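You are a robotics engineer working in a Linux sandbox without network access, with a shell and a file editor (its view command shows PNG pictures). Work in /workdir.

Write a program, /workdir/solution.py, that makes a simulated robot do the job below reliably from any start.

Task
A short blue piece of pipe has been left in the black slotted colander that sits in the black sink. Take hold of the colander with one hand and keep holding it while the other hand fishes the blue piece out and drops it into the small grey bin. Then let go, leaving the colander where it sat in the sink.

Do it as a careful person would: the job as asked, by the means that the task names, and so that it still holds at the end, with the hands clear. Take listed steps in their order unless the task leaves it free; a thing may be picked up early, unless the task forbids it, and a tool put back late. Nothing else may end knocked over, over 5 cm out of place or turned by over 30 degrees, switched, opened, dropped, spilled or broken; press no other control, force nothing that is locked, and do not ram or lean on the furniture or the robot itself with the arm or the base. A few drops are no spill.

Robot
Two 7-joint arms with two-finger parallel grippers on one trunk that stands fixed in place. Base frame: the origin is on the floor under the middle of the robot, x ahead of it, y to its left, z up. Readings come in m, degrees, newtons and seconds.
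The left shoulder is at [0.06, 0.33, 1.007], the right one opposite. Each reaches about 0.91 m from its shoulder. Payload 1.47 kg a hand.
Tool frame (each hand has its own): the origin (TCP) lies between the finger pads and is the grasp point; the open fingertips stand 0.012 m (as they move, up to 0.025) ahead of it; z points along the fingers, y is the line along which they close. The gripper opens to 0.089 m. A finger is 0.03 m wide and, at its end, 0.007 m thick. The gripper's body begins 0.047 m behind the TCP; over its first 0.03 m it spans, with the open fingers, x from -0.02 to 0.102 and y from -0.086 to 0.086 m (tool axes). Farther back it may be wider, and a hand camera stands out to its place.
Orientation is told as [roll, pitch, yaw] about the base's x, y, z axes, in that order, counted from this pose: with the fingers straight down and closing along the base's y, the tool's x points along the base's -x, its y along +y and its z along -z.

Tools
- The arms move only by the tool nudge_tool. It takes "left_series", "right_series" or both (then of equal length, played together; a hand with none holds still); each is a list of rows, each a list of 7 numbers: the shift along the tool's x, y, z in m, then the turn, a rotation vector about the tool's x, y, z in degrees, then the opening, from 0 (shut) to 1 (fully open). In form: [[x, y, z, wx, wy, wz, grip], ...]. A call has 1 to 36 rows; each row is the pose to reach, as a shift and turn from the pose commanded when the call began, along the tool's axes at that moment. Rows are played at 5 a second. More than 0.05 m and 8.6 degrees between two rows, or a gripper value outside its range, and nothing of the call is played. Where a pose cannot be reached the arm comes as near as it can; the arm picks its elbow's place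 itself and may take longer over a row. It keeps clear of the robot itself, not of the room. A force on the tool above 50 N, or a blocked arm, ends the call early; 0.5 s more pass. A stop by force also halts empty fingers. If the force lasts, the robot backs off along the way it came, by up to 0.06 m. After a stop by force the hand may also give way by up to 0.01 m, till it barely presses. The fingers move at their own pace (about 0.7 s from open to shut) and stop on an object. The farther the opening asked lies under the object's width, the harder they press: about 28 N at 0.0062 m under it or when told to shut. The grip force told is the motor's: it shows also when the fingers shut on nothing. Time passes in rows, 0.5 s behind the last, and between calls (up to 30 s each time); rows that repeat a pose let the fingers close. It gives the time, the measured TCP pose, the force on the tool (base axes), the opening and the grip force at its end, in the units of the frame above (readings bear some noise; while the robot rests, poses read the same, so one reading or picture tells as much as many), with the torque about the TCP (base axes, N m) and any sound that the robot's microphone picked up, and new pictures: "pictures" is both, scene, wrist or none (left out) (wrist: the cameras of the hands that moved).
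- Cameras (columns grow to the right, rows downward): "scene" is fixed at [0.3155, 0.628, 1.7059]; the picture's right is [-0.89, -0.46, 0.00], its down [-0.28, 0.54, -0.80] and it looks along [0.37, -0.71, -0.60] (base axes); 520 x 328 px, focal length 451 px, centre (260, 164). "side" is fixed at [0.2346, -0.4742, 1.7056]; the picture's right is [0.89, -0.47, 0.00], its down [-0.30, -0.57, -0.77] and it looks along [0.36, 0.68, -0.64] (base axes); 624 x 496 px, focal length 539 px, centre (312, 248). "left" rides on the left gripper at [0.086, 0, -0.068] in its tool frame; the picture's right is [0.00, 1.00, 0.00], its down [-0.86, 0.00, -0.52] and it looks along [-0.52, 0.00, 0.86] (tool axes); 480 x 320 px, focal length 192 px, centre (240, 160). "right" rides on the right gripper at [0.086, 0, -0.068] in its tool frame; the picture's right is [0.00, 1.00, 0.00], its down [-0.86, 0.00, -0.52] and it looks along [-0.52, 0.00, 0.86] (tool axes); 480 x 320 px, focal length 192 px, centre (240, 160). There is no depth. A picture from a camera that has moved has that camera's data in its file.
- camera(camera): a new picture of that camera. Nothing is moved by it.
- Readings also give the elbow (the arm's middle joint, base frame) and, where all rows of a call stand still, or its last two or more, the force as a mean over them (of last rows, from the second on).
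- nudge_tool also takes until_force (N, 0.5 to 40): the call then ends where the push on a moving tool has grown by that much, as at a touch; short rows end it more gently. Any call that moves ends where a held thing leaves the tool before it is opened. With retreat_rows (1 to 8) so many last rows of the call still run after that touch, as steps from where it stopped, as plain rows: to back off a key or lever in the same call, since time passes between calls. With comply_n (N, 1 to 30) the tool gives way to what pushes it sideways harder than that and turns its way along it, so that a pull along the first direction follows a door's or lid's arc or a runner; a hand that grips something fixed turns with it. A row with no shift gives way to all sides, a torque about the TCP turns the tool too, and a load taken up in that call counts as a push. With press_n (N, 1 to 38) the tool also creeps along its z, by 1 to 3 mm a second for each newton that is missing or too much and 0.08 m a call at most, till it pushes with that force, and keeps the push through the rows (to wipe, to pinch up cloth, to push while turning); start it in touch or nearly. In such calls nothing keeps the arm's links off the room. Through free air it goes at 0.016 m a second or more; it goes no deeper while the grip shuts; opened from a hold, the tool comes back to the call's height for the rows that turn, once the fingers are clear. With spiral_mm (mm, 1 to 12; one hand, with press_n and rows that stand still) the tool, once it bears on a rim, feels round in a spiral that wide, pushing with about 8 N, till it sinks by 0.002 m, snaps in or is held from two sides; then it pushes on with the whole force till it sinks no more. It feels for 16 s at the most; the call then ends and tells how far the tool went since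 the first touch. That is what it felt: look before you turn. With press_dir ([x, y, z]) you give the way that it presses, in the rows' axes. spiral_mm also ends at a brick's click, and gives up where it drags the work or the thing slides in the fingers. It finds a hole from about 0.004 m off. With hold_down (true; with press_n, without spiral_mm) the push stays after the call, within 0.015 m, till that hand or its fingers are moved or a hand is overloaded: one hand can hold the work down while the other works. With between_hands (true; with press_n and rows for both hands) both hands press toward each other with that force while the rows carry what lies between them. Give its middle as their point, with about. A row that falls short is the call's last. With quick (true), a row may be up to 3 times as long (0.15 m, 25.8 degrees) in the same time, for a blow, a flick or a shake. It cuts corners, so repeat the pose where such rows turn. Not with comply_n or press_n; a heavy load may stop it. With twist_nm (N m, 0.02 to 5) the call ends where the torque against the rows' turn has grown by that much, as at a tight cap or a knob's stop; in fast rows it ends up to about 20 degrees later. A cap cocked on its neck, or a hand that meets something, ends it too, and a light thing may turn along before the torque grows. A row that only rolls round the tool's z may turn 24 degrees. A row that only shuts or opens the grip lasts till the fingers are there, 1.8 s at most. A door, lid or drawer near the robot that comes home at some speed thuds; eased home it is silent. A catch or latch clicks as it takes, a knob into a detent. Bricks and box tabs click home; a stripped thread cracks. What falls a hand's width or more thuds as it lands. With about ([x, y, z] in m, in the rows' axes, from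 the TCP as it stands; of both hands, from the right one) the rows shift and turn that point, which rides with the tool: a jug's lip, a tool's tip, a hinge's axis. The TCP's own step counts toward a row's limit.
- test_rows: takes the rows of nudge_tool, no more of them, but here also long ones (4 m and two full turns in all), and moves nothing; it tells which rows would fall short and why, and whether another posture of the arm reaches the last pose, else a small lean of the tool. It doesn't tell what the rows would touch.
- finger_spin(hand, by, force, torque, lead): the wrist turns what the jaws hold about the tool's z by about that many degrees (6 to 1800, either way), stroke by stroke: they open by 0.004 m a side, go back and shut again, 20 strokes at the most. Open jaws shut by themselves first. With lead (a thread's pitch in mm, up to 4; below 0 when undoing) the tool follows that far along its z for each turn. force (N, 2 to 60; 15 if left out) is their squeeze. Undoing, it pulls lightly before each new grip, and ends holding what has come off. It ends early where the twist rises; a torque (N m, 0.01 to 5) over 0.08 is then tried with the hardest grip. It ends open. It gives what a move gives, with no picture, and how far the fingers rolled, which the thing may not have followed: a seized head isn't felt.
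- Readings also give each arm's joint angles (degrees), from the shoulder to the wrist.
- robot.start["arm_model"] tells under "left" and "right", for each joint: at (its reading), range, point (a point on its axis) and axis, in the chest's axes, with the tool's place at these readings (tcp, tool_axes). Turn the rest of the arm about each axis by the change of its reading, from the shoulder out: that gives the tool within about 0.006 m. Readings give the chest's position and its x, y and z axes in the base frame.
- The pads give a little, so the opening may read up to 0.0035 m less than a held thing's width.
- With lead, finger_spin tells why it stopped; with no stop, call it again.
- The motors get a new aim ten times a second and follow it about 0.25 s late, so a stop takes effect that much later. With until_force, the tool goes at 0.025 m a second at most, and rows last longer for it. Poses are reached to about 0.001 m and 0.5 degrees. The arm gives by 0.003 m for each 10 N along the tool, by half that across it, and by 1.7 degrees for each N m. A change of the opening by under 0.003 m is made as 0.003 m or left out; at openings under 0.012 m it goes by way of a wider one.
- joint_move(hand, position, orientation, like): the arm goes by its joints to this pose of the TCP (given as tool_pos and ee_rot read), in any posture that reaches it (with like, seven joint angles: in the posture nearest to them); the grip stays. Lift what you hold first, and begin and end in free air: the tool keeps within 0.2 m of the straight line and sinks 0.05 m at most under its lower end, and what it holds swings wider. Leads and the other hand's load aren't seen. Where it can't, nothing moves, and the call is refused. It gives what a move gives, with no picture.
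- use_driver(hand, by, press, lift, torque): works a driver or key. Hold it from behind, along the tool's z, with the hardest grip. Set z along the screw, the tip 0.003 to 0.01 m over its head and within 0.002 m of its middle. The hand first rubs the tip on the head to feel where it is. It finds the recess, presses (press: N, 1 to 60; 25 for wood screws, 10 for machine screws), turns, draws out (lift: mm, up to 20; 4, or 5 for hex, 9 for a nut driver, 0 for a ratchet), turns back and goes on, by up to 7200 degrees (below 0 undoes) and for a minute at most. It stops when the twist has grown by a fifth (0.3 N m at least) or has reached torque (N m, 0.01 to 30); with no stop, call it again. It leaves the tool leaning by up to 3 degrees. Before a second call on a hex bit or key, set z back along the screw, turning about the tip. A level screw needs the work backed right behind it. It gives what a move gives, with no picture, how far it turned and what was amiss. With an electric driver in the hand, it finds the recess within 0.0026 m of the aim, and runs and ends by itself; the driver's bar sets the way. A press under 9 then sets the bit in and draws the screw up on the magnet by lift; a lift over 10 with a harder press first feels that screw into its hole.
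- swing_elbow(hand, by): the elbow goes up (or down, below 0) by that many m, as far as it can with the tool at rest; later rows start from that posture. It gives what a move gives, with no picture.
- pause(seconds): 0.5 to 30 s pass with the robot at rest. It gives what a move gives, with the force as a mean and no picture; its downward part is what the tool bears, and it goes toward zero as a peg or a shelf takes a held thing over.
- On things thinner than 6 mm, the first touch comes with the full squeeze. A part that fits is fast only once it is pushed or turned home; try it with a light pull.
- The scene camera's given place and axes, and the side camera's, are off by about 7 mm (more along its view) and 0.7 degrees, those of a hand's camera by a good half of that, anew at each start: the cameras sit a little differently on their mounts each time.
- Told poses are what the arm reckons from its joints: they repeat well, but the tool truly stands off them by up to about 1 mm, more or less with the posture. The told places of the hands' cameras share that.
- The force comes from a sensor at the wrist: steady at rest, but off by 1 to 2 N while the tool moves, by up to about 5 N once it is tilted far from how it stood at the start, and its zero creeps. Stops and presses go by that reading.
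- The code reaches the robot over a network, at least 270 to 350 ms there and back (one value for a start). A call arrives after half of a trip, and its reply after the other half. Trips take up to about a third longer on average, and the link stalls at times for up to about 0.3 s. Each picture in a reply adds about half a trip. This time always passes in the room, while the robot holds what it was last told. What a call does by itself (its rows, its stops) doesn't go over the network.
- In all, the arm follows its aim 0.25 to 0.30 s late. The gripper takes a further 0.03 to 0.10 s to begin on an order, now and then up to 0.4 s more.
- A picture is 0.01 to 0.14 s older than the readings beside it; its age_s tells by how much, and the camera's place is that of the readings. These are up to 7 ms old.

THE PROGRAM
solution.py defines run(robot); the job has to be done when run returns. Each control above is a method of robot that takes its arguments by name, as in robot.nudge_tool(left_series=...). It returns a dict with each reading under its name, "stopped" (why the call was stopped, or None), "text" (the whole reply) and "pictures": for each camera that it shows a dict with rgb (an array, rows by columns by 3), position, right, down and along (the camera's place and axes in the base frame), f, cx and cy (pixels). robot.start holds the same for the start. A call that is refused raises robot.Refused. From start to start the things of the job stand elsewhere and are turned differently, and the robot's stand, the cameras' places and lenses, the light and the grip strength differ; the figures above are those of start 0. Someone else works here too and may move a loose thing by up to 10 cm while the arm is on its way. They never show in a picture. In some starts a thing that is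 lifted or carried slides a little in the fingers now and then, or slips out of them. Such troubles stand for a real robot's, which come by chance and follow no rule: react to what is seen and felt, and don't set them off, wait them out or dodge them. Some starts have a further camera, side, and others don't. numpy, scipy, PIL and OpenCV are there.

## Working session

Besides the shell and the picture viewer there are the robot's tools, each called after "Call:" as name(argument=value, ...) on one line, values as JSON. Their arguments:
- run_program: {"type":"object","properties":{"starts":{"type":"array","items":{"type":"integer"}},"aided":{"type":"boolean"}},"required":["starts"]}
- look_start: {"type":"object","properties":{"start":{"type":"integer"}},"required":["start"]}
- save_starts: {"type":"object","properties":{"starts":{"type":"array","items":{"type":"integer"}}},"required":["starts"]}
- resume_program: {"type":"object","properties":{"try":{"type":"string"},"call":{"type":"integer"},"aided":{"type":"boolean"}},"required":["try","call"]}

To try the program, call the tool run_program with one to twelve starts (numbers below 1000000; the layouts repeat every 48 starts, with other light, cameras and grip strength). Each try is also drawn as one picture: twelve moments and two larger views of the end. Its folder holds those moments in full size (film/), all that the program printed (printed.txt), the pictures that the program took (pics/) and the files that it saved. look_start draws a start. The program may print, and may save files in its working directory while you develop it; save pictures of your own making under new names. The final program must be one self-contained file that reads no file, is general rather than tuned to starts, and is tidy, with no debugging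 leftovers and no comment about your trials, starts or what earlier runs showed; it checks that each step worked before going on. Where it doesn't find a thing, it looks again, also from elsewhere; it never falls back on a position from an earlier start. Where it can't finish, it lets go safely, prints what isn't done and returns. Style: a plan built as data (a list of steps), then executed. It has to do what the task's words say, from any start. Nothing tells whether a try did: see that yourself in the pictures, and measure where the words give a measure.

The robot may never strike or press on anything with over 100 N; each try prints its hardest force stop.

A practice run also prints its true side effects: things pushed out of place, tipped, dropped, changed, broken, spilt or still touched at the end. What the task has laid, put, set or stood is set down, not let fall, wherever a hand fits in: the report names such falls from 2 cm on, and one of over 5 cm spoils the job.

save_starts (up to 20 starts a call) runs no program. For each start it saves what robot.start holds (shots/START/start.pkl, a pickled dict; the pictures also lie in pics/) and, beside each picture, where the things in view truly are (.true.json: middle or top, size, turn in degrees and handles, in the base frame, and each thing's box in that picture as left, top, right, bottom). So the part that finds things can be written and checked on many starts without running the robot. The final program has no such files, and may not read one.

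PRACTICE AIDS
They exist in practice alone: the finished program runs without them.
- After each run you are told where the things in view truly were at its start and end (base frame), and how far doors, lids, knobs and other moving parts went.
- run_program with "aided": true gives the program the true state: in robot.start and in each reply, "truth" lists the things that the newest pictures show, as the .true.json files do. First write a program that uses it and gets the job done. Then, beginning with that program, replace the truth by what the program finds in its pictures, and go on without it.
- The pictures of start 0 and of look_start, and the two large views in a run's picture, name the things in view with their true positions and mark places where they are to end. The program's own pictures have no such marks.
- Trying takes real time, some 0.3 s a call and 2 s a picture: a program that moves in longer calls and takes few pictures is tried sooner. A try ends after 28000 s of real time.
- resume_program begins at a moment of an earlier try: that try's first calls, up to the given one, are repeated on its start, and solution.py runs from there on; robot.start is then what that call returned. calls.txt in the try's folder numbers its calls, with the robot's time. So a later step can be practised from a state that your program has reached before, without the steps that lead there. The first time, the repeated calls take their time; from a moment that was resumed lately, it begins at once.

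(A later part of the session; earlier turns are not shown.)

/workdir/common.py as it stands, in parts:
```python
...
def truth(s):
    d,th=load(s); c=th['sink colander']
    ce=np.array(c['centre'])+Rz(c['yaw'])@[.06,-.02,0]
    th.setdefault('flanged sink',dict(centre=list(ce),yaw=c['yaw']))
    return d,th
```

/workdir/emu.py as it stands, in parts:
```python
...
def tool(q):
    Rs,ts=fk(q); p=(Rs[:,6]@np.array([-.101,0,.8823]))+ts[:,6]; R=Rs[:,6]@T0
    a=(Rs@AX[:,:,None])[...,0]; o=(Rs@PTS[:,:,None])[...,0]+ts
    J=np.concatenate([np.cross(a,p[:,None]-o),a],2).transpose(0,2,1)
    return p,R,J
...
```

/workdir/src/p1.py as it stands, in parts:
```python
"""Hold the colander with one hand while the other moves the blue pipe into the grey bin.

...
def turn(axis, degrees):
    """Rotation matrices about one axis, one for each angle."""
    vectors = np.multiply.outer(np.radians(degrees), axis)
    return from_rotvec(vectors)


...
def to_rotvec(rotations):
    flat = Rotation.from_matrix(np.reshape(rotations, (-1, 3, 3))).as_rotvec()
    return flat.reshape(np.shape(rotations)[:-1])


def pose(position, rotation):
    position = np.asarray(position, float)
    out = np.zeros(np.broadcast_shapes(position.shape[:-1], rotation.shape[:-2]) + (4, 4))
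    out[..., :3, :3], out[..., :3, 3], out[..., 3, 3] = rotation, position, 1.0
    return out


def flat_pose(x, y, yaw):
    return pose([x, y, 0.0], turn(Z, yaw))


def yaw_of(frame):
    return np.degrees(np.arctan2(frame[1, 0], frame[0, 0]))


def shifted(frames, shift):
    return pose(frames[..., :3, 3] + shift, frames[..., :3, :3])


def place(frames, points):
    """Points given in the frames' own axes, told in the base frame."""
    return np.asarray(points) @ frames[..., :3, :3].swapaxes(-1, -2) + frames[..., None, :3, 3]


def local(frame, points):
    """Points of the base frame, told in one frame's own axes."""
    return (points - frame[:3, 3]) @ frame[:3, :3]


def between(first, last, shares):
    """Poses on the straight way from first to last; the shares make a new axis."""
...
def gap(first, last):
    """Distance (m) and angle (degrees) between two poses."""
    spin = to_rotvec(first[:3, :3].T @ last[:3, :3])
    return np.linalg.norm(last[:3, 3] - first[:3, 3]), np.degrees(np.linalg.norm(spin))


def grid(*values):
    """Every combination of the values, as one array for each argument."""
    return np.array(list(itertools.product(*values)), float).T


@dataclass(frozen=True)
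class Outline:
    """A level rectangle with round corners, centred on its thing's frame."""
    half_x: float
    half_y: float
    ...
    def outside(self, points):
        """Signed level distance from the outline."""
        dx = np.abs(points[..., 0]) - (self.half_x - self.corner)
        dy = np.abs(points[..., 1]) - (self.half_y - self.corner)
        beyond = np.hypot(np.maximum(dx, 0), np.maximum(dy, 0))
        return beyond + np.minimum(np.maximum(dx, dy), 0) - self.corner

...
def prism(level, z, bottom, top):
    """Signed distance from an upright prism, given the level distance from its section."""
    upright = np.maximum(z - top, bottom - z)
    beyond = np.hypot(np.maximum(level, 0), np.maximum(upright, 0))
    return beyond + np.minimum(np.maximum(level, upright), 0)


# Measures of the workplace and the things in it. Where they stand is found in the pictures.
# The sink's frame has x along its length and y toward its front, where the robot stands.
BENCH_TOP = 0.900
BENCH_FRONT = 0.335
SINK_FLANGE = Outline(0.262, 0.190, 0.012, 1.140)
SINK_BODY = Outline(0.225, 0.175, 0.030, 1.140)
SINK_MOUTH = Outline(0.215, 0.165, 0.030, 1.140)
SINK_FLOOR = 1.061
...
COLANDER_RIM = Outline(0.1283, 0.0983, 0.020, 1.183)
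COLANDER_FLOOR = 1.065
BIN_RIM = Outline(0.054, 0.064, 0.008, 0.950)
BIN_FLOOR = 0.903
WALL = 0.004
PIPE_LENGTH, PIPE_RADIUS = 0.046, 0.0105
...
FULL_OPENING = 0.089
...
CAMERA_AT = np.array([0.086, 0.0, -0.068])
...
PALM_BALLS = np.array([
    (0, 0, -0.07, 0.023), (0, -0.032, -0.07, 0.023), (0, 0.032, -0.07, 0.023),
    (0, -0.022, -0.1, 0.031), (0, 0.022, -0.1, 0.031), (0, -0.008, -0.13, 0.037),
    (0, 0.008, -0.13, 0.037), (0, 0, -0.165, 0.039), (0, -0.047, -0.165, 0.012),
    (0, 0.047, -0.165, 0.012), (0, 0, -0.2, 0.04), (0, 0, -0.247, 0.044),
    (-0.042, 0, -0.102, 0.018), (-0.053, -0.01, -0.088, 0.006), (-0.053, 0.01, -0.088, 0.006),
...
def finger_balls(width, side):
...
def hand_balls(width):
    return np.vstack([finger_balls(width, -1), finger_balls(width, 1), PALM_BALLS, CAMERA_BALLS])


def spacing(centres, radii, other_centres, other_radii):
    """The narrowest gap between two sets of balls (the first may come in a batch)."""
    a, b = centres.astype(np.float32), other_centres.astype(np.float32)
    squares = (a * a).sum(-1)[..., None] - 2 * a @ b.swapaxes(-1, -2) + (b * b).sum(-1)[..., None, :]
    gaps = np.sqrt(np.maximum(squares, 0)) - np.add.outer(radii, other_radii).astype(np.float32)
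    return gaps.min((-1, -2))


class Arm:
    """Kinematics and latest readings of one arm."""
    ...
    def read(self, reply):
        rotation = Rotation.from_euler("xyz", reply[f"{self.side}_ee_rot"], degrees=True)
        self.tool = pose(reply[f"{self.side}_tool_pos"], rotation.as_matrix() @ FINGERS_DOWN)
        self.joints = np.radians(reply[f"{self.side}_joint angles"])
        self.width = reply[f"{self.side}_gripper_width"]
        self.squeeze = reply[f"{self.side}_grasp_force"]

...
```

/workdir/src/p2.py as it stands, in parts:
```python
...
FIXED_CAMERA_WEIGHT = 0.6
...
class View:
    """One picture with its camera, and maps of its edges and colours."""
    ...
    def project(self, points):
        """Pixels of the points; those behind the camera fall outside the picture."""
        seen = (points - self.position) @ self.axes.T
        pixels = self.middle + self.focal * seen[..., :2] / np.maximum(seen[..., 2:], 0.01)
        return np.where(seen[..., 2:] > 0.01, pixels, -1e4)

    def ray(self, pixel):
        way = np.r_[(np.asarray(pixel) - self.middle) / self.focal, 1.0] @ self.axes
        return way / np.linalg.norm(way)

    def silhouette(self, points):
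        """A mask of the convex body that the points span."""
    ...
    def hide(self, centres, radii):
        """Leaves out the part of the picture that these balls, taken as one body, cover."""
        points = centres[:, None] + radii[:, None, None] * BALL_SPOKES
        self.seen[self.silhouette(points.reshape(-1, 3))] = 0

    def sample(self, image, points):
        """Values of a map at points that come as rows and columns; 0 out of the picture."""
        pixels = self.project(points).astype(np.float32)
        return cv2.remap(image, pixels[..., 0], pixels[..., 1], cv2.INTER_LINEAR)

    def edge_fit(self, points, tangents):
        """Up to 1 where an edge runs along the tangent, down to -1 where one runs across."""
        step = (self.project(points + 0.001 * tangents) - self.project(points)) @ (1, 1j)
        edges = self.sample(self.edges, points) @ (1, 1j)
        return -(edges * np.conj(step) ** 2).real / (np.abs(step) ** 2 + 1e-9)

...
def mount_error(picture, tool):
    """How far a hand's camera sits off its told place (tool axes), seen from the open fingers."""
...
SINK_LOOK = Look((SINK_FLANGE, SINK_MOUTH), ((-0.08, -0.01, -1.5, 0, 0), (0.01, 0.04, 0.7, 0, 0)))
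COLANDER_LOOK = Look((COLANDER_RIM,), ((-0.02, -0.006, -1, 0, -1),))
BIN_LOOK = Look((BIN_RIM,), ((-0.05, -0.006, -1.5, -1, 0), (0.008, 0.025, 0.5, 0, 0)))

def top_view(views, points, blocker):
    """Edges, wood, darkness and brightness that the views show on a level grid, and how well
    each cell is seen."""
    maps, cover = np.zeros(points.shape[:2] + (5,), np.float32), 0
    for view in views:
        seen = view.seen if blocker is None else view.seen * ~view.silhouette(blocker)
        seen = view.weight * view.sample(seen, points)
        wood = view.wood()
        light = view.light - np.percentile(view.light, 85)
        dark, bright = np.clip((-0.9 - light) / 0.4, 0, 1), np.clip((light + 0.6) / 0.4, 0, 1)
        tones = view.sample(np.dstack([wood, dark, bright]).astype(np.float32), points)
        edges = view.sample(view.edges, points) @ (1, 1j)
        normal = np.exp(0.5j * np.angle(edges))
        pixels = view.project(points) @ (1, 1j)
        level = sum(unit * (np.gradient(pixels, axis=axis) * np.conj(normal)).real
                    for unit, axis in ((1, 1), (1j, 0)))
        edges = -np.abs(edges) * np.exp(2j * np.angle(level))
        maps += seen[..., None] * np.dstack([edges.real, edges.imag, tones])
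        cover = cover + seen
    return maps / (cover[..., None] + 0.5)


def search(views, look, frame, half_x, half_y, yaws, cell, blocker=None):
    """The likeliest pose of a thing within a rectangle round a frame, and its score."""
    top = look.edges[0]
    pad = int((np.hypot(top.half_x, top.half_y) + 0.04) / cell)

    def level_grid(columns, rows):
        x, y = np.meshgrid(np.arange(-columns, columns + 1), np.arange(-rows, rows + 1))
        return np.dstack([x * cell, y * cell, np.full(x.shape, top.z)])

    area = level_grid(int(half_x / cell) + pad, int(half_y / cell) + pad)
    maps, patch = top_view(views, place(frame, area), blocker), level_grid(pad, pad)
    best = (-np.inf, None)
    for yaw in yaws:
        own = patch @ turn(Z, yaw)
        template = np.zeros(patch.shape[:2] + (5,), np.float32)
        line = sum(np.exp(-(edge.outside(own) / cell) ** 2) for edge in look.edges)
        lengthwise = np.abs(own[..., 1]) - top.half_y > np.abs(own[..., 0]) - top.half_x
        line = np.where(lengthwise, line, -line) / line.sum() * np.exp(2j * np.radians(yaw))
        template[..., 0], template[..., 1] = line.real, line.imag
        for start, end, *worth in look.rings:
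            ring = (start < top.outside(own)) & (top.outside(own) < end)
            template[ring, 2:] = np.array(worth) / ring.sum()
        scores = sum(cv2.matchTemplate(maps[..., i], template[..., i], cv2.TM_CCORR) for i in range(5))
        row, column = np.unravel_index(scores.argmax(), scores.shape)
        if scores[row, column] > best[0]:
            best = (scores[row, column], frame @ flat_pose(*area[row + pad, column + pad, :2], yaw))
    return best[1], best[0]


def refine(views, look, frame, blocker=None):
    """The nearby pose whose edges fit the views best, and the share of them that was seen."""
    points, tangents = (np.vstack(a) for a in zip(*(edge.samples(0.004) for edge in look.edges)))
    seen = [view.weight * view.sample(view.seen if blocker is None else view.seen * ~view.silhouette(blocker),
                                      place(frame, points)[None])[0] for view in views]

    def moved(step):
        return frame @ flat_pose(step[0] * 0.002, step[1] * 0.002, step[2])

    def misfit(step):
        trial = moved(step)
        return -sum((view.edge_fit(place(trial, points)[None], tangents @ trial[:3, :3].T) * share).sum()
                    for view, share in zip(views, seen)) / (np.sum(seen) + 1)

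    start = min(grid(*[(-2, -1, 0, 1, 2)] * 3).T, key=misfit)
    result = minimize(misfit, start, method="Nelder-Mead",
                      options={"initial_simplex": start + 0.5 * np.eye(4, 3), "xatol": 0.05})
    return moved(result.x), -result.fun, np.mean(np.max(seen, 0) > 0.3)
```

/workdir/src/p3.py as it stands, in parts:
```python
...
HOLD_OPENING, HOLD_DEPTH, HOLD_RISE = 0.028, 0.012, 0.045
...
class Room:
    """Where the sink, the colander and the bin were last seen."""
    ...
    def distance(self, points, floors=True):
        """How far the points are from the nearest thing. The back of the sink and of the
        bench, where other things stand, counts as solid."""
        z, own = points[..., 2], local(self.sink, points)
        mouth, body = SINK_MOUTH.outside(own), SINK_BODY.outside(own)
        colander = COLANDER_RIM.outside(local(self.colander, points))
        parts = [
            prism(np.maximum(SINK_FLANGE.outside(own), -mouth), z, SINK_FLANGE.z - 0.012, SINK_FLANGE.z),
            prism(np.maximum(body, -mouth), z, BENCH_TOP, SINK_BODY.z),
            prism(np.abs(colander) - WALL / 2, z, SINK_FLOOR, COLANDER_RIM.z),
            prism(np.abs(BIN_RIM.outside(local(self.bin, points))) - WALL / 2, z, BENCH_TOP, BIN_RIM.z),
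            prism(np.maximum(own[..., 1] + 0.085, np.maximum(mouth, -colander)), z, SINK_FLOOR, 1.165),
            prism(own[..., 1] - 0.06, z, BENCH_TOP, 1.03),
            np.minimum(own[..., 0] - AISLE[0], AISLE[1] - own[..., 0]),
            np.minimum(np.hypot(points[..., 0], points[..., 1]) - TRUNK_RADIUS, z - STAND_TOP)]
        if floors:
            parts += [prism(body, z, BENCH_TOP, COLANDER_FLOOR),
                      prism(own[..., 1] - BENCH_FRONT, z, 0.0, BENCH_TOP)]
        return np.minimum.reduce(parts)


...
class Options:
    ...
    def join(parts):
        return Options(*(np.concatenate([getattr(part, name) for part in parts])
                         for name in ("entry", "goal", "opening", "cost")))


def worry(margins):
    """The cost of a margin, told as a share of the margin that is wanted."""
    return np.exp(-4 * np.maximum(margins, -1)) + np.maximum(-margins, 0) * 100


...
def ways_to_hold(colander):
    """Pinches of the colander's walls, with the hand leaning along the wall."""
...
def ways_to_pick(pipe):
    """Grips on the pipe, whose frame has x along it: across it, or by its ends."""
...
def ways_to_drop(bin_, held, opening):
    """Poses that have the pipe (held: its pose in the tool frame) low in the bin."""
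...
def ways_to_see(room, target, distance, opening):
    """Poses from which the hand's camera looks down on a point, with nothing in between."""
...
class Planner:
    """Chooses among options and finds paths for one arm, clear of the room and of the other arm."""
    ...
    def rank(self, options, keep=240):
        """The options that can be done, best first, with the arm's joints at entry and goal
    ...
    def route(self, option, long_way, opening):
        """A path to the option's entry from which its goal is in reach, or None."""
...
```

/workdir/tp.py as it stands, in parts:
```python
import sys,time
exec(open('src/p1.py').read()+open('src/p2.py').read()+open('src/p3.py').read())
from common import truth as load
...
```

View /workdir/view/a.png

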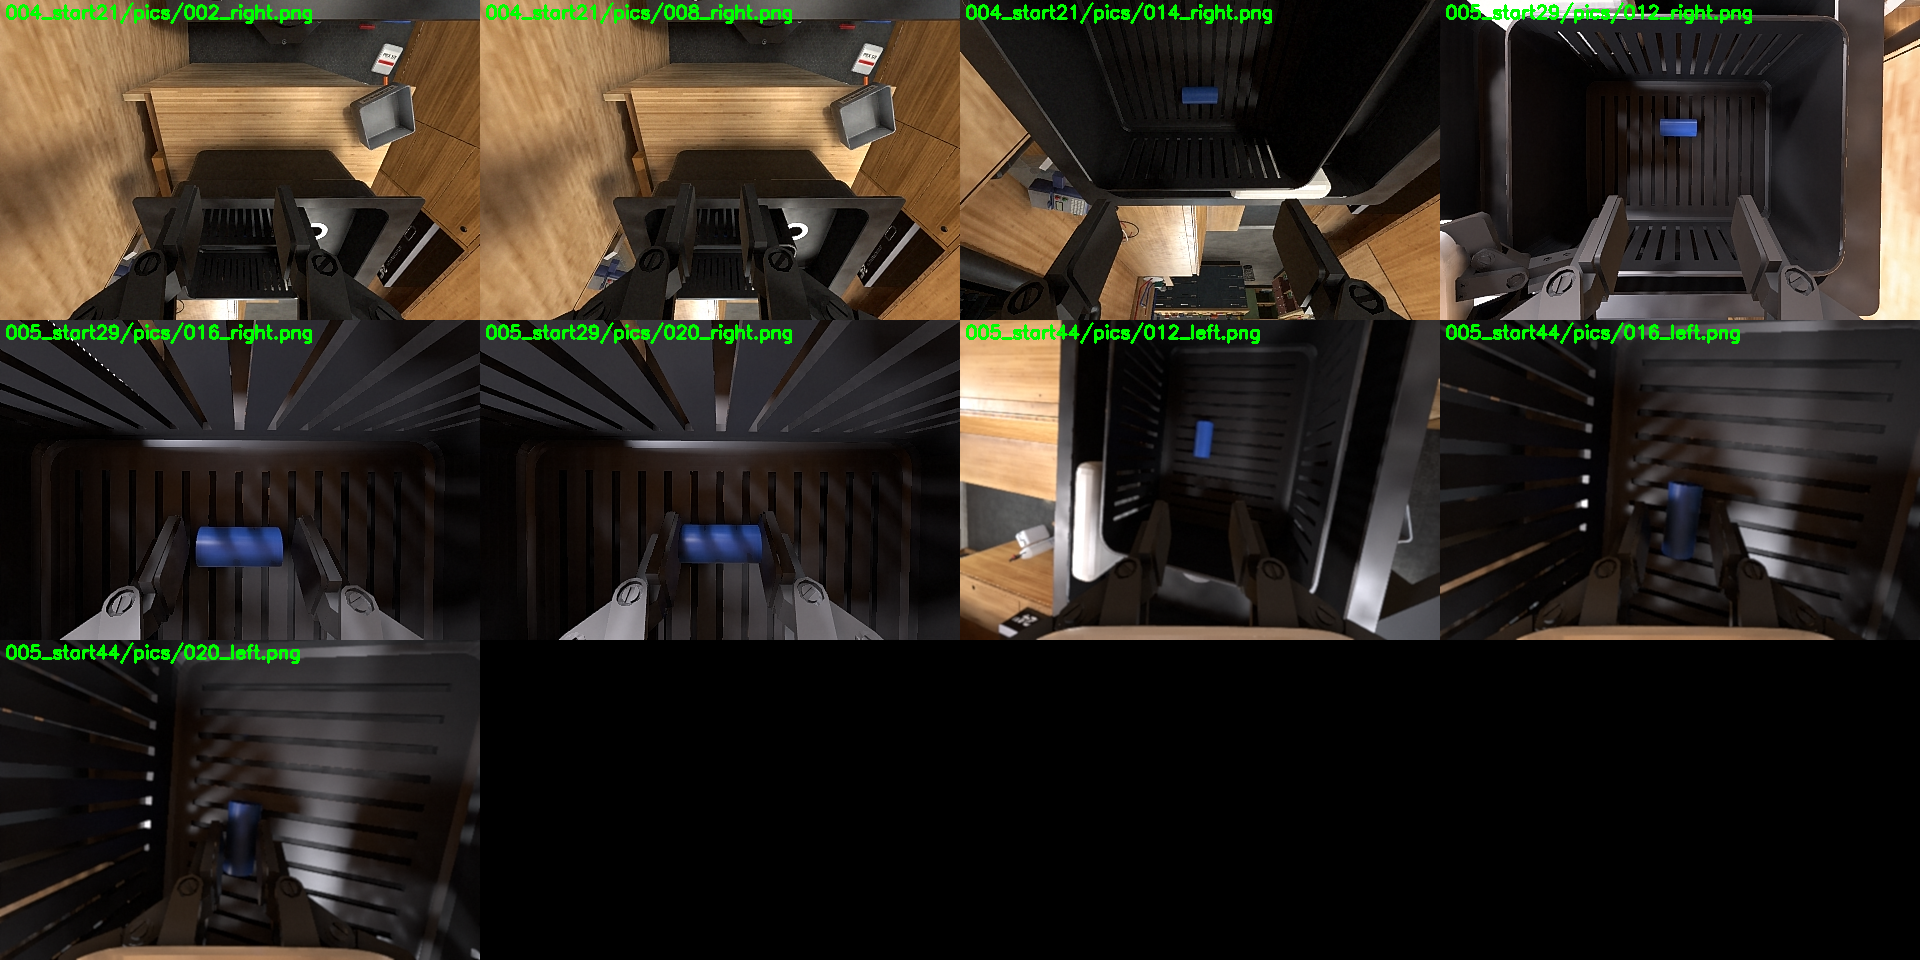

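```bash
cd /workdir && python - <<'EOF'
s=open('src/p2.py').read()
# line of sight past the sink instead of a silhouette
s=s.replace('''    def edge_fit(self, points, tangents):''','''    def sight(self, points, sink=None):
        """How much this view counts for each point: 0 where an arm or the sink hides it."""
        away = self.position - points
        share = self.sample(self.seen, points) * self.weight * (0.4 / np.linalg.norm(away, axis=-1))
        if sink is not None:
            for outline, z in ((SINK_FLANGE, SINK_FLANGE.z), (SINK_BODY, SINK_FLOOR)):
                crossing = points + away * np.clip((z - points[..., 2:]) / away[..., 2:], 0, 1)
                share[(outline.outside(local(sink, crossing)) < 0) & (self.position[2] > z)] = 0
        return share

    def edge_fit(self, points, tangents):''')
s=s.replace("def top_view(views, points, blocker):","def top_view(views, points, sink):")
s=s.replace('''        seen = view.seen if blocker is None else view.seen * ~view.silhouette(blocker)
        seen = view.weight * view.sample(seen, points)
''','''        seen = view.sight(points, sink)
''')
s=s.replace("cell, blocker=None):","cell, sink=None):").replace("place(frame, area), blocker)","place(frame, area), sink)")
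s=s.replace("def refine(views, look, frame, blocker=None):","def refine(views, look, frame, sink=None):")
s=s.replace('''    seen = [view.weight * view.sample(view.seen if blocker is None else view.seen * ~view.silhouette(blocker),
                                      place(frame, points)[None])[0] for view in views]
''','''    seen = [view.sight(place(frame, points)[None], sink)[0] for view in views]
''')
s=s.replace("np.mean(np.max(seen, 0) > 0.3)","np.mean(np.max(seen, 0) > 0.1)")
s=s.rstrip()+'''


PIPE_HULL = np.vstack([end * PIPE_LENGTH / 2 * X + PIPE_RADIUS * turn(X, np.arange(0, 360, 20)) @ Y
                       for end in (-1, 1)])


def blue_patches(view):
    """The middle pixel of each blue patch, with a soft mask of its surroundings."""
    blue = view.blue - np.median(view.blue[view.light <= np.percentile(view.light, 40)])
    mask = cv2.morphologyEx((blue > 0.22).astype(np.uint8), cv2.MORPH_CLOSE, np.ones((3, 3), np.uint8))
    count, labels, stats, middles = cv2.connectedComponentsWithStats(mask)
    for i in sorted(range(1, count), key=lambda i: -stats[i, cv2.CC_STAT_AREA])[:8]:
        strength = np.percentile(blue[labels == i], 80)
        if stats[i, cv2.CC_STAT_AREA] >= 12 and strength > 0.36:
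            yield middles[i], np.clip(blue / strength * 4 - 1.1, 0, 1).astype(np.float32)


def fit_pipe(view, mask, spot, floor):
    """The pose of the pipe (x along it), lying or standing on a floor near a spot, that covers
    a mask best, and how well the two overlap."""
    zoom = 3
    reach = int(view.focal * PIPE_LENGTH / np.linalg.norm(spot - view.position)) + 6
    middle, size = view.project(spot), (2 * reach * zoom,) * 2
    to_crop = np.c_[zoom * np.eye(2), zoom * (reach - middle)]
    seen = cv2.warpAffine(view.seen, to_crop, size)
    mask = cv2.warpAffine(mask, to_crop, size) * seen

    def posed(step, upright):
        height = PIPE_LENGTH / 2 if upright else PIPE_RADIUS
        return pose([*(spot[:2] + 0.002 * step[:2]), floor + height],
                    turn(Y, -90) if upright else turn(Z, 10 * step[2]))

    def misfit(step, upright):
        pixels = (view.project(place(posed(step, upright), PIPE_HULL)) - middle + reach) * zoom
        body = np.zeros(size, np.uint8)
        cv2.fillConvexPoly(body, cv2.convexHull(np.round(pixels * 16).astype(np.int32)), 1, cv2.LINE_8, 4)
        shared = (mask * body).sum()
        return -shared / (mask.sum() + (seen * body).sum() - shared + 1)

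    fits = []
    for upright, turns in ((False, np.arange(0, 18, 1.5)), (True, (0,))):
        start = min(grid((-2, 0, 2), (-2, 0, 2), turns).T, key=lambda step: misfit(step, upright))
        result = minimize(misfit, start, args=(upright,), method="Nelder-Mead",
                          options={"initial_simplex": start + np.eye(4, 3), "xatol": 0.05, "fatol": 0.002})
        fits.append((posed(result.x, upright), -result.fun - 0.04 * upright))
    return max(fits, key=lambda fit: fit[1])
'''
open('src/p2.py','w').write(s)
s=open('src/p3.py').read()
s=s.replace('''

@dataclass
class Options:''','''
    def landing(self, origin, way):
        """On what a pipe seen along this ray would lie: its name, its height and the spot."""
        def within(outline, frame, point):
            return outline.outside(local(frame, point)) < 0

        surfaces = (
            ("flange", SINK_FLANGE.z,
             lambda p: within(SINK_FLANGE, self.sink, p) and not within(SINK_MOUTH, self.sink, p)),
            ("colander", COLANDER_FLOOR, lambda p: within(COLANDER_RIM, self.colander, p)),
            ("sink", SINK_FLOOR, lambda p: within(SINK_MOUTH, self.sink, p)),
            ("bin", BIN_FLOOR, lambda p: within(BIN_RIM, self.bin, p)),
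            ("bench", BENCH_TOP, lambda p: within(BENCH, self.sink, p) and local(self.sink, p)[1] > 0.06))
        for name, floor, holds in surfaces:
            length = (floor + PIPE_RADIUS - origin[2]) / min(way[2], -1e-6)
            if length > 0 and holds(origin + length * way):
                return name, floor, origin + length * way
        return None


@dataclass
class Options:''')
s=s.replace("prism(own[..., 1] - BENCH_FRONT, z, 0.0, BENCH_TOP)","prism(BENCH.outside(own), z, 0.0, BENCH_TOP)")
open('src/p3.py','w').write(s)
s=open('src/p1.py').read()
s=s.replace("BENCH_FRONT = 0.335\n","BENCH = Outline(0.400, 0.335, 0.0, BENCH_TOP)\n")
open('src/p1.py','w').write(s)
EOF
cat > src/p4.py <<'EOF'
# ------------------------------------------------------------------------------- the job

TRAVEL, CARRY, NEAR, CREEP = 0.035, 0.025, 0.015, 0.005
TURN_PER_ROW, ROWS_PER_CALL = 7.0, 24
VIEW_OPENING = 0.064


class Setback(Exception):
    """A step did not work."""


@dataclass
class Sighting:
    """The pipe's pose, what it lies on, and how well the picture fits."""
    pose: np.ndarray
    on: str
    fit: float


def aligned(frame, earlier):
    """The frame, or the same turned half round if that is nearer to the earlier one."""
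    return pose(frame[:3, 3], turn(Z, 180) @ frame[:3, :3]) if frame[:3, 0] @ earlier[:3, 0] < 0 else frame


class Job:
    """The robot, what it knows of the room, and the steps of the job."""

    def __init__(self, robot):
        self.robot, self.room = robot, Room()
        self.arms = {side: Arm(side, robot.start) for side in ("left", "right")}
        pictures = robot.start["pictures"]
        self.mounts = {side: mount_error(pictures[side], arm.tool) for side, arm in self.arms.items()}
        self.fixed_cameras = [camera for camera in pictures if camera not in self.arms]
        self.fisher = self.holder = None
        self.pipe = self.load = self.hold = self.drop = self.colander_sat = None

    # Moving

    def nudge(self, arm, rows, **stops):
        """Plays the rows with the arm's opening, and tells why they were stopped, if they were."""
        rows = np.c_[rows, np.full(len(rows), min(arm.opening / FULL_OPENING, 1.0))]
        reply = self.robot.nudge_tool(**{f"{arm.side}_series": rows.tolist()}, **stops)
        for each in self.arms.values():
            each.read(reply)
        return reply["stopped"]

    def set_jaws(self, arm, opening):
        arm.opening = opening
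        self.nudge(arm, np.zeros((2, 6)))

    def glide(self, arm, path, pace, **stops):
        """Follows a finely sampled path at a pace (m a row), starting and ending gently."""
        lengths = np.linalg.norm(np.diff(path[:, :3, 3], axis=0), axis=1)
        angles = np.linalg.norm(to_rotvec(path[:-1, :3, :3].swapaxes(1, 2) @ path[1:, :3, :3]), axis=1)
        progress = np.r_[0, np.cumsum(np.maximum(lengths / pace, np.degrees(angles) / TURN_PER_ROW))]
        marks = np.linspace(0, progress[-1], int(progress[-1] / ROWS_PER_CALL) + 2)
        for first, last in zip(marks, marks[1:]):
            count = np.arange(1, int(last - first) + 4)
            speeds = np.minimum(np.minimum(count, count[::-1]), 3)
            wanted = first + (last - first) * np.cumsum(speeds) / speeds.sum()
            indices = np.round(np.interp(wanted, progress, np.arange(len(path)))).astype(int)
            steps = np.linalg.inv(arm.tool) @ path[indices]
            stopped = self.nudge(arm, np.c_[steps[:, :3, 3], np.degrees(to_rotvec(steps[:, :3, :3]))], **stops)
            if stopped:
                return stopped
        return None

    def straight(self, arm, goal, pace=NEAR, **stops):
        return self.glide(arm, between(arm.tool, goal, np.linspace(0, 1, 201)), pace, **stops)

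    def planner(self, arm):
        other = next(each for each in self.arms.values() if each is not arm)
        return Planner(self.room, arm, other, self.load if arm is self.fisher else None)

    def travel(self, arm, options):
        """Takes the hand to the entry of the best option that a clear path leads to."""
        planner, loaded = self.planner(arm), arm is self.fisher and self.load is not None
        ranked, _, long_way = planner.rank(options)
        for i in np.unique(np.minimum((0, 1, 4, 12, 30), len(long_way) - 1)) if len(long_way) else ():
            option = ranked[i]
            path = planner.route(option, long_way[i], option.opening)
            if path is not None:
                break
        else:
            raise Setback(f"the {arm.side} hand has no clear way there")
        if not loaded and abs(arm.opening - option.opening) > 0.002:
            self.set_jaws(arm, option.opening)
        stopped = self.glide(arm, path, CARRY if loaded else TRAVEL)
        if stopped or gap(arm.tool, option.entry)[0] > 0.01:
            raise Setback(f"the {arm.side} hand did not get there: {stopped or 'it fell short'}")
        return option

    # Looking

    def views(self, *cameras):
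        """New pictures, with the parts that the arms cover left out."""
        views = []
        for camera in cameras:
            picture = self.robot.camera(camera=camera)["pictures"][camera]
            view = View(picture, 1.0 if camera in self.arms else FIXED_CAMERA_WEIGHT)
            if camera in self.arms:
                view.position += self.arms[camera].tool[:3, :3] @ self.mounts[camera]
            for arm in self.arms.values():
                for balls in (finger_balls(arm.width, -1), finger_balls(arm.width, 1), PALM_BALLS[:10]):
                    view.hide(place(arm.tool, balls[:, :3]), balls[:, 3] + 0.002)
                centres, radii = arm.balls(arm.joints, PALM_BALLS[10:12])
                for i in range(len(centres) - 1):
                    view.hide(centres[i:i + 2], radii[i:i + 2])
            views.append(view)
        return views

    def see_colander(self, views):
        found, score = search(views, COLANDER_LOOK, self.room.sink, 0.1, 0.08, range(-36, 37, 3), 0.004)
        found, fit, cover = refine(views, COLANDER_LOOK, found)
        self.note("colander", found, score, fit, cover)
        if fit > 0.3 and cover > 0.4:
            self.room.colander = found
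        return fit > 0.3 and cover > 0.4

    def see_bin(self, views):
        sink = self.room.sink
        found, score = search(views, BIN_LOOK, sink @ flat_pose(0.04, 0.25, 0), 0.36, 0.12, range(0, 180, 6), 0.004, sink)
        found, fit, cover = refine(views, BIN_LOOK, found, sink)
        self.note("bin", found, score, fit, cover)
        if score > 0.2 and fit > 0.25:
            self.room.bin = found if self.room.bin is None else aligned(found, self.room.bin)
        return score > 0.2 and fit > 0.25

    def see_pipe(self, view):
        """The best sighting of the pipe in a view, or None."""
        sightings = []
        for pixel, mask in blue_patches(view):
            landing = self.room.landing(view.position, view.ray(pixel))
            if landing:
                found, fit = fit_pipe(view, mask, landing[2], landing[1])
                sightings.append(Sighting(found, landing[0], fit))
        best = max(sightings, key=lambda sighting: sighting.fit, default=None)
        if best:
            self.note("pipe", best.pose, best.fit, best.on)
        return best if best and best.fit > 0.5 else None

    def look_down_on(self, arm, target, distance, tried=()):
        """Brings a hand's camera over a point, away from the places already tried."""
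        options = ways_to_see(self.room, target, distance, VIEW_OPENING)
        for earlier in tried:
            apart = np.linalg.norm(place(options.goal, CAMERA_AT[None])[:, 0] - earlier.position, axis=1)
            options.cost += np.exp(-(apart / 0.07) ** 2)
        self.travel(arm, options)
        return self.views(arm.side)[0]

    def note(self, *what):
        pass

    # Steps

    def find_things(self):
        views = self.views(*self.arms, *self.fixed_cameras)
        sink, score = search(views, SINK_LOOK, flat_pose(0.65, 0, 0), 0.3, 0.5, range(0, 180, 4), 0.01)
        sink, fit, cover = refine(views, SINK_LOOK, sink)
        self.note("sink", sink, score, fit, cover)
        if score < 0.2:
            raise Setback("the sink is not in sight")
        self.room.sink = sink if sink[:3, 1] @ sink[:3, 3] < 0 else sink @ flat_pose(0, 0, 180)
        if not (self.see_colander(views) and self.see_bin(views)):
            raise Setback("the colander or the bin is not in sight")
        self.fisher, self.holder = sorted(
            self.arms.values(), key=lambda arm: np.linalg.norm(arm.shoulder[:2] - self.room.colander[:2, 3]))

    def look_into_colander(self):
        tried = []
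        for _ in range(3):
            view = self.look_down_on(self.fisher, self.room.colander[:3, 3] + COLANDER_FLOOR * Z, 0.30, tried)
            tried.append(view)
            if self.see_colander([view]):
                self.pipe = self.see_pipe(view)
                if self.pipe:
                    return
        raise Setback("the pipe is not in sight in the colander")

    def holds_that_leave_room(self):
        """Ways to hold the colander, each with the cost of fishing and dropping beside it."""
        holds, hold_joints, _ = Planner(self.room, self.holder).rank(ways_to_hold(self.room.colander))
        holds = holds[:60]
        picks, pick_joints, _ = Planner(self.room, self.fisher).rank(ways_to_pick(self.pipe.pose))
        if not len(picks.cost):
            raise Setback("the pipe is out of reach")
        load = np.linalg.inv(picks.goal[0]) @ self.pipe.pose
        drops, drop_joints, _ = Planner(self.room, self.fisher, load=load).rank(
            ways_to_drop(self.room.bin, load, picks.opening[0]))
        holds.cost[:] = 0
        for options, joints in ((picks, pick_joints), (drops, drop_joints)):
            fisher = self.fisher.balls(joints[:100], hand_balls(VIEW_OPENING))
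            for i in range(len(holds.cost)):
                gaps = spacing(*fisher, *self.holder.balls(hold_joints[i, 1], hand_balls(WALL))).min(1)
                holds.cost[i] += (options.cost[:100] + worry(gaps / 0.06)).min(initial=1.0)
        holds.cost -= holds.cost.min(initial=np.inf)
        return holds

    def take_hold(self):
        arm, planned = self.holder, self.room.colander
        option = self.travel(arm, self.holds_that_leave_room())
        if not self.see_colander(self.views(self.fisher.side, arm.side)):
            raise Setback("the colander is not in sight")
        shift, angle = gap(planned, self.room.colander)
        if shift > 0.012 or angle > 5:
            raise Setback("the colander has moved")
        correction = self.room.colander @ np.linalg.inv(planned)
        self.straight(arm, correction @ option.entry)
        self.hold = correction @ option.entry
        stopped = self.straight(arm, correction @ option.goal, CREEP, until_force=7)
        if not stopped:
            self.set_jaws(arm, 0.0)
        if stopped or not self.holding():
            self.release_colander()
            raise Setback("the fingers missed the colander's wall")
        self.colander_sat = self.room.colander

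    def holding(self):
        arm = self.holder
        return arm.opening == 0 and 0.0015 < arm.width < 0.009 and arm.squeeze > 5

    def release_colander(self):
        if self.hold is not None:
            self.set_jaws(self.holder, HOLD_OPENING)
            self.straight(self.holder, self.hold, CREEP)
            self.hold = None

    def find_pipe(self):
        arm, room = self.fisher, self.room
        self.load = None
        if arm.opening < 0.04:
            self.set_jaws(arm, VIEW_OPENING)
        self.pipe = self.see_pipe(self.views(arm.side)[0])
        if self.pipe is None:
            raise Setback("the pipe is not in sight")

    def grip_pipe(self):
        arm, planned = self.fisher, self.pipe.pose
        option = self.travel(arm, ways_to_pick(planned))
        for share in (0.0, 0.7, None):
            if share is None:
                break
            if share:
                self.straight(arm, between(entry, goal, (share,))[0])
            self.pipe = self.see_pipe(self.views(arm.side)[0])
            found = self.pipe and aligned(self.pipe.pose, planned)
            if self.pipe is None or gap(planned, found)[0] > 0.008 or gap(planned, found)[1] > 12:
                if share:
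                    self.straight(arm, entry)
                raise Setback("the pipe is not where it was")
            entry, goal = (found @ np.linalg.inv(planned) @ each for each in (option.entry, option.goal))
        self.straight(arm, goal, CREEP, until_force=6)
        self.set_jaws(arm, 0.0)
        if not self.has_pipe():
            self.set_jaws(arm, option.opening)
            self.straight(arm, entry)
            raise Setback("the fingers missed the pipe")
        self.load, self.release_opening = np.linalg.inv(arm.tool) @ found, option.opening
        if self.straight(arm, entry) or not self.has_pipe():
            self.set_jaws(arm, option.opening)
            self.straight(arm, entry)
            raise Setback("the pipe slipped out")

    def has_pipe(self):
        return self.fisher.opening == 0 and self.fisher.width > 0.012

    def carry_pipe(self):
        arm = self.fisher
        self.see_bin(self.views(*self.fixed_cameras))
        for _ in range(4):
            planned = self.room.bin
            option = self.travel(arm, ways_to_drop(planned, self.load, self.release_opening))
            if not self.has_pipe():
                raise Setback("the pipe slipped out")
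            if not self.see_bin(self.views(arm.side, *self.fixed_cameras)):
                continue
            if gap(planned, self.room.bin)[0] < 0.015 and gap(planned, self.room.bin)[1] < 10:
                shift = self.room.bin[:3, 3] - planned[:3, 3]
                self.drop = (shifted(option.entry, shift), shifted(option.goal, shift))
                return
        raise Setback("the bin is not in sight")

    def drop_pipe(self):
        arm, (entry, goal) = self.fisher, self.drop
        self.straight(arm, goal, CREEP, until_force=6)
        self.set_jaws(arm, self.release_opening)
        self.load = None
        self.straight(arm, entry)
        self.pipe = self.see_pipe(self.views(arm.side)[0])
        if self.pipe is None or self.pipe.on != "bin":
            raise Setback("the pipe is not in the bin")

    def let_go(self):
        self.release_colander()

    def stand_clear(self):
        self.look_down_on(self.holder, self.room.colander[:3, 3] + COLANDER_FLOOR * Z, 0.38)


@dataclass(frozen=True)
class Step:
    """What a step achieves, the method that does it, and the step to go back to if it fails."""
    aim: str
    action: object
    back_to: object
    tries: int = 4


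PLAN = [
    Step("find the sink, the colander and the bin", Job.find_things, Job.find_things),
    Step("look into the colander", Job.look_into_colander, Job.find_things),
    Step("take hold of the colander", Job.take_hold, Job.look_into_colander),
    Step("find the pipe", Job.find_pipe, Job.find_pipe),
    Step("fish the pipe out", Job.grip_pipe, Job.find_pipe, tries=8),
    Step("carry the pipe to the bin", Job.carry_pipe, Job.find_pipe),
    Step("drop the pipe into the bin", Job.drop_pipe, Job.find_pipe),
    Step("let go of the colander", Job.let_go, Job.let_go),
    Step("move the hands clear", Job.stand_clear, Job.stand_clear),
]


def run(robot):
    job, failures, index = Job(robot), {step: 0 for step in PLAN}, 0
    while index < len(PLAN):
        step = PLAN[index]
        try:
            step.action(job)
            index += 1
        except (Setback, robot.Refused) as trouble:
            print(f"Could not {step.aim}: {trouble}.")
            failures[step] += 1
            if failures[step] == step.tries:
                job.release_colander()
                print("Not done: " + "; ".join(step.aim for step in PLAN[index:]) + ".")
                return
            index = [step.action for step in PLAN].index(step.back_to)
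    print("Done: the pipe is in the bin and the colander is where it sat.")
EOF
cat > src/dev.py <<'EOF'


# ---- development wrapper
import pickle, time, traceback
class Rec:
    def __init__(s, r):
        s.r, s.start, s.Refused, s.log, s.n = r, r.start, r.Refused, [("start", {}, r.start)], 0
        s.truth = {t["name"]: t for t in r.start.get("truth", [])}; s.time = 0; s.lines = []
    def __getattr__(s, name):
        def f(**k):
            s.n += 1
            r = getattr(s.r, name)(**k); s.log.append((name, k, r)); s.time = r.get("time", s.time)
            for t in r.get("truth", None) or []:
                o = s.truth.get(t["name"])
                if o and t["name"] != "pipe offcut" and np.linalg.norm(np.subtract(o["centre"], t["centre"])) > .006: print("  MOVED", t["name"], o["centre"], t["centre"], o["yaw"], t["yaw"], "call", s.n)
                s.truth[t["name"]] = t
            if r.get("stopped"): print("  stop@%d t=%.0f" % (s.n, s.time), r["stopped"][:150])
            if name == "nudge_tool":
                h = "left" if "left_series" in k else "right"
                s.lines.append("%d t=%.1f %s rows %d pos %s J %s w %.4f gf %.0f F %s %s" % (s.n, s.time, h, len(k[h + "_series"]), r[h + "_tool_pos"], np.round(r[h + "_joint angles"]), r[h + "_gripper_width"], r[h + "_grasp_force"], r[h + "_ft_force"], r["stopped"] or ""))
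            return r
        return f
def _note(self, name, F, *vals):
    R = self.robot; t = R.truth.get({"colander": "sink colander", "bin": "parts bin", "pipe": "pipe offcut", "sink": "flanged sink"}[name])
    e = "" if t is None else "err %s yaw %.1f" % (((F[:2, 3] - t["centre"][:2]) * 1000).round(1), (yaw_of(F) - t["yaw"] + 90) % 180 - 90)
    R.lines.append("   %d see %s %s %.0f %s %s" % (R.n, name, F[:3, 3].round(3), yaw_of(F), [round(float(v), 2) if not isinstance(v, str) else v for v in vals], e))
Job.note = _note
_route = Planner.route
def _r(self, option, *a):
    t = time.time(); p = _route(self, option, *a)
    REC[0].lines.append("   route %s cost %.2f margin %.2f optcost %.2f open %.3f lean %.0f t %.1f" % (self.arm.side, self.last[0], self.last[2], option.cost, option.opening, np.degrees(np.arccos(-option.goal[2, 2])), time.time() - t))
    return p
Planner.route = _r
REC = [None]
_run = run
def run(robot):
    R = REC[0] = Rec(robot)
    try: _run(R)
    except Exception: traceback.print_exc(file=__import__("sys").stdout)
    print("calls", R.n, "time", R.time)
    pickle.dump(R.log, open("log.pkl", "wb")); open("trace.txt", "w").write("\n".join(R.lines) + "\n")
EOF
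cat > build.sh <<'EOF'
#!/bin/bash
cd /workdir
python - "$@" <<'PY'
import sys
s="\n\n\n".join(open(f'src/p{i}.py').read().strip('\n') for i in(1,2,3,4))+"\n"
if 'dev' in sys.argv: s+=open('src/dev.py').read()
open('solution.py','w').write(s)
PY
python -c "import solution"
EOF
chmod +x build.sh && ./build.sh dev
```

```text
(no output)
```

Call:
run_program(starts=[0,29], aided=true)

```text
start 0: the program ran to its end; ended at 3 s after 4 calls; force stops 0; side effects: none; picture: runs/006_start0/film.png
truly, at the start (base frame, m): sink colander middle [0.693, 0.113, 1.122], turned 135.0 degrees; pipe offcut middle [0.714, 0.134, 1.076], turned 135.0 degrees; parts bin middle [0.495, -0.041, 0.925], turned -58.0 degrees; flanged sink middle [0.665, 0.17, 1.097], turned 135.0 degrees
truly, at the end (base frame, m): sink colander middle [0.693, 0.113, 1.122], turned 135.0 degrees; pipe offcut middle [0.714, 0.134, 1.076], turned 135.0 degrees; parts bin middle [0.495, -0.041, 0.925], turned -58.0 degrees; flanged sink middle [0.665, 0.17, 1.097], turned 135.0 degrees
Traceback (most recent call last):
  File "solution.py", line 1171, in run
    try: _run(R)
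         ~~~~^^^
  File "solution.py", line 1123, in run
    step.action(job)
    ~~~~~~~~~~~^^^^^
  File "solution.py", line 954, in find_things
    sink, score = search(views, SINK_LOOK, flat_pose(0.65, 0, 0), 0.3, 0.5, range(0, 180, 4), 0.01)
                  ~~~~~~^^^^^^^^^^^^^^^^^^^^^^^^^^^^^^^^^^^^^^^^^^^^^^^^^^^^^^^^^^^^^^^^^^^^^^^^^^^
  File "solution.py", line 448, in search
    scores = sum(cv2.matchTemplate(maps[..., i], template[..., i], cv2.TM_CCORR) for i in range(5))
  File "solution.py", line 448, in <genexpr>
    scores = sum(cv2.matchTemplate(maps[..., i], template[..., i], cv2.TM_CCORR) for i in range(5))
                 ~~~~~~~~~~~~~~~~~^^^^^^^^^^^^^^^^^^^^^^^^^^^^^^^^^^^^^^^^^^^^^^
cv2.error: OpenCV(4.12.0) /io/opencv/modules/imgproc/src/templmatch.cpp:1168: error: (-215:Assertion failed) (depth == CV_8U || depth == CV_32F) && type == _templ.type() && _img.dims() <= 2 in function 'matchTemplate'

calls 4 time 0

start 29: the program ran to its end; ended at 3 s after 4 calls; force stops 0; side effects: none; picture: runs/006_start29/film.png
truly, at the start (base frame, m): sink colander middle [0.67, -0.31, 1.122], turned 90.0 degrees; pipe offcut middle [0.7, -0.31, 1.076], turned 90.0 degrees; parts bin middle [0.416, 0.067, 0.925], turned -83.0 degrees; flanged sink middle [0.69, -0.25, 1.097], turned 90.0 degrees
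truly, at the end (base frame, m): sink colander middle [0.67, -0.31, 1.122], turned 90.0 degrees; pipe offcut middle [0.7, -0.31, 1.076], turned 90.0 degrees; parts bin middle [0.416, 0.067, 0.925], turned -83.0 degrees; flanged sink middle [0.69, -0.25, 1.097], turned 90.0 degrees
Traceback (most recent call last):
  File "solution.py", line 1171, in run
    try: _run(R)
         ~~~~^^^
  File "solution.py", line 1123, in run
    step.action(job)
    ~~~~~~~~~~~^^^^^
  File "solution.py", line 954, in find_things
    sink, score = search(views, SINK_LOOK, flat_pose(0.65, 0, 0), 0.3, 0.5, range(0, 180, 4), 0.01)
                  ~~~~~~^^^^^^^^^^^^^^^^^^^^^^^^^^^^^^^^^^^^^^^^^^^^^^^^^^^^^^^^^^^^^^^^^^^^^^^^^^^
  File "solution.py", line 448, in search
    scores = sum(cv2.matchTemplate(maps[..., i], template[..., i], cv2.TM_CCORR) for i in range(5))
  File "solution.py", line 448, in <genexpr>
    scores = sum(cv2.matchTemplate(maps[..., i], template[..., i], cv2.TM_CCORR) for i in range(5))
                 ~~~~~~~~~~~~~~~~~^^^^^^^^^^^^^^^^^^^^^^^^^^^^^^^^^^^^^^^^^^^^^^
cv2.error: OpenCV(4.12.0) /io/opencv/modules/imgproc/src/templmatch.cpp:1168: error: (-215:Assertion failed) (depth == CV_8U || depth == CV_32F) && type == _templ.type() && _img.dims() <= 2 in function 'matchTemplate'

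calls 4 time 0
```

```bash
cd /workdir && sed -i 's/    return maps \/ (cover\[..., None\] + 0.5)/    return (maps \/ (cover[..., None] + 0.5)).astype(np.float32)/' src/p2.py && ./build.sh dev
```

```text
(no output)
```

Call:
run_program(starts=[0,29], aided=true)

```text
start 0: the program ran to its end; ended at 12 s after 6 calls; force stops 0; side effects: none; picture: runs/007_start0/film.png
truly, at the start (base frame, m): sink colander middle [0.693, 0.113, 1.122], turned 135.0 degrees; pipe offcut middle [0.714, 0.134, 1.076], turned 135.0 degrees; parts bin middle [0.495, -0.041, 0.925], turned -58.0 degrees; flanged sink middle [0.665, 0.17, 1.097], turned 135.0 degrees
truly, at the end (base frame, m): sink colander middle [0.693, 0.113, 1.122], turned 135.0 degrees; pipe offcut middle [0.714, 0.134, 1.076], turned 135.0 degrees; parts bin middle [0.495, -0.041, 0.925], turned -58.0 degrees; flanged sink middle [0.665, 0.17, 1.097], turned 135.0 degrees; foam packing block middle [0.711, 0.3, 1.111]; sink bowl middle [0.661, 0.173, 0.977], turned 135.0 degrees; braided tap hose middle [0.919, 0.185, 0.984]; braided tap hose middle [0.925, 0.178, 0.974]; drain kit carton middle [0.506, 0.413, 0.957], turned 135.0 degrees
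Traceback (most recent call last):
  File "solution.py", line 1171, in run
    try: _run(R)
         ~~~~^^^
  File "solution.py", line 1123, in run
    step.action(job)
    ~~~~~~~~~~~^^^^^
  File "solution.py", line 968, in look_into_colander
    view = self.look_down_on(self.fisher, self.room.colander[:3, 3] + COLANDER_FLOOR * Z, 0.30, tried)
  File "solution.py", line 944, in look_down_on
    self.travel(arm, options)
    ~~~~~~~~~~~^^^^^^^^^^^^^^
  File "solution.py", line 884, in travel
    stopped = self.glide(arm, path, CARRY if loaded else TRAVEL)
  File "solution.py", line 859, in glide
    stopped = self.nudge(arm, np.c_[steps[:, :3, 3], np.degrees(to_rotvec(steps[:, :3, :3]))], **stops)
  File "solution.py", line 838, in nudge
    reply = self.robot.nudge_tool(**{f"{arm.side}_series": rows.tolist()}, **stops)
  File "solution.py", line 1148, in f
    if o and t["name"] != "pipe offcut" and np.linalg.norm(np.subtract(o["centre"], t["centre"])) > .006: print("  MOVED", t["name"], o["centre"], t["centre"], o["yaw"], t["yaw"], "call", s.n)
                                                                                                                                                                ~^^^^^^^
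KeyError: 'yaw'
calls 6 time 11.5

start 29: the program ran to its end; ended at 90 s after 41 calls; force stops 0; side effects: none; picture: runs/007_start29/film.png
truly, at the start (base frame, m): sink colander middle [0.67, -0.31, 1.122], turned 90.0 degrees; pipe offcut middle [0.7, -0.31, 1.076], turned 90.0 degrees; parts bin middle [0.416, 0.067, 0.925], turned -83.0 degrees; flanged sink middle [0.69, -0.25, 1.097], turned 90.0 degrees
truly, at the end (base frame, m): sink colander middle [0.667, -0.309, 1.122], turned 91.0 degrees; pipe offcut middle [0.41, 0.063, 0.915], turned 166.0 degrees; parts bin middle [0.416, 0.067, 0.925], turned -83.0 degrees; flanged sink middle [0.69, -0.25, 1.097], turned 90.0 degrees; foam packing block middle [0.815, -0.19, 1.111]; drain kit carton middle [0.75, 0.034, 0.957], turned 90.0 degrees; sink bowl middle [0.69, -0.245, 0.977], turned 90.0 degrees
Done: the pipe is in the bin and the colander is where it sat.
calls 41 time 89.2
```

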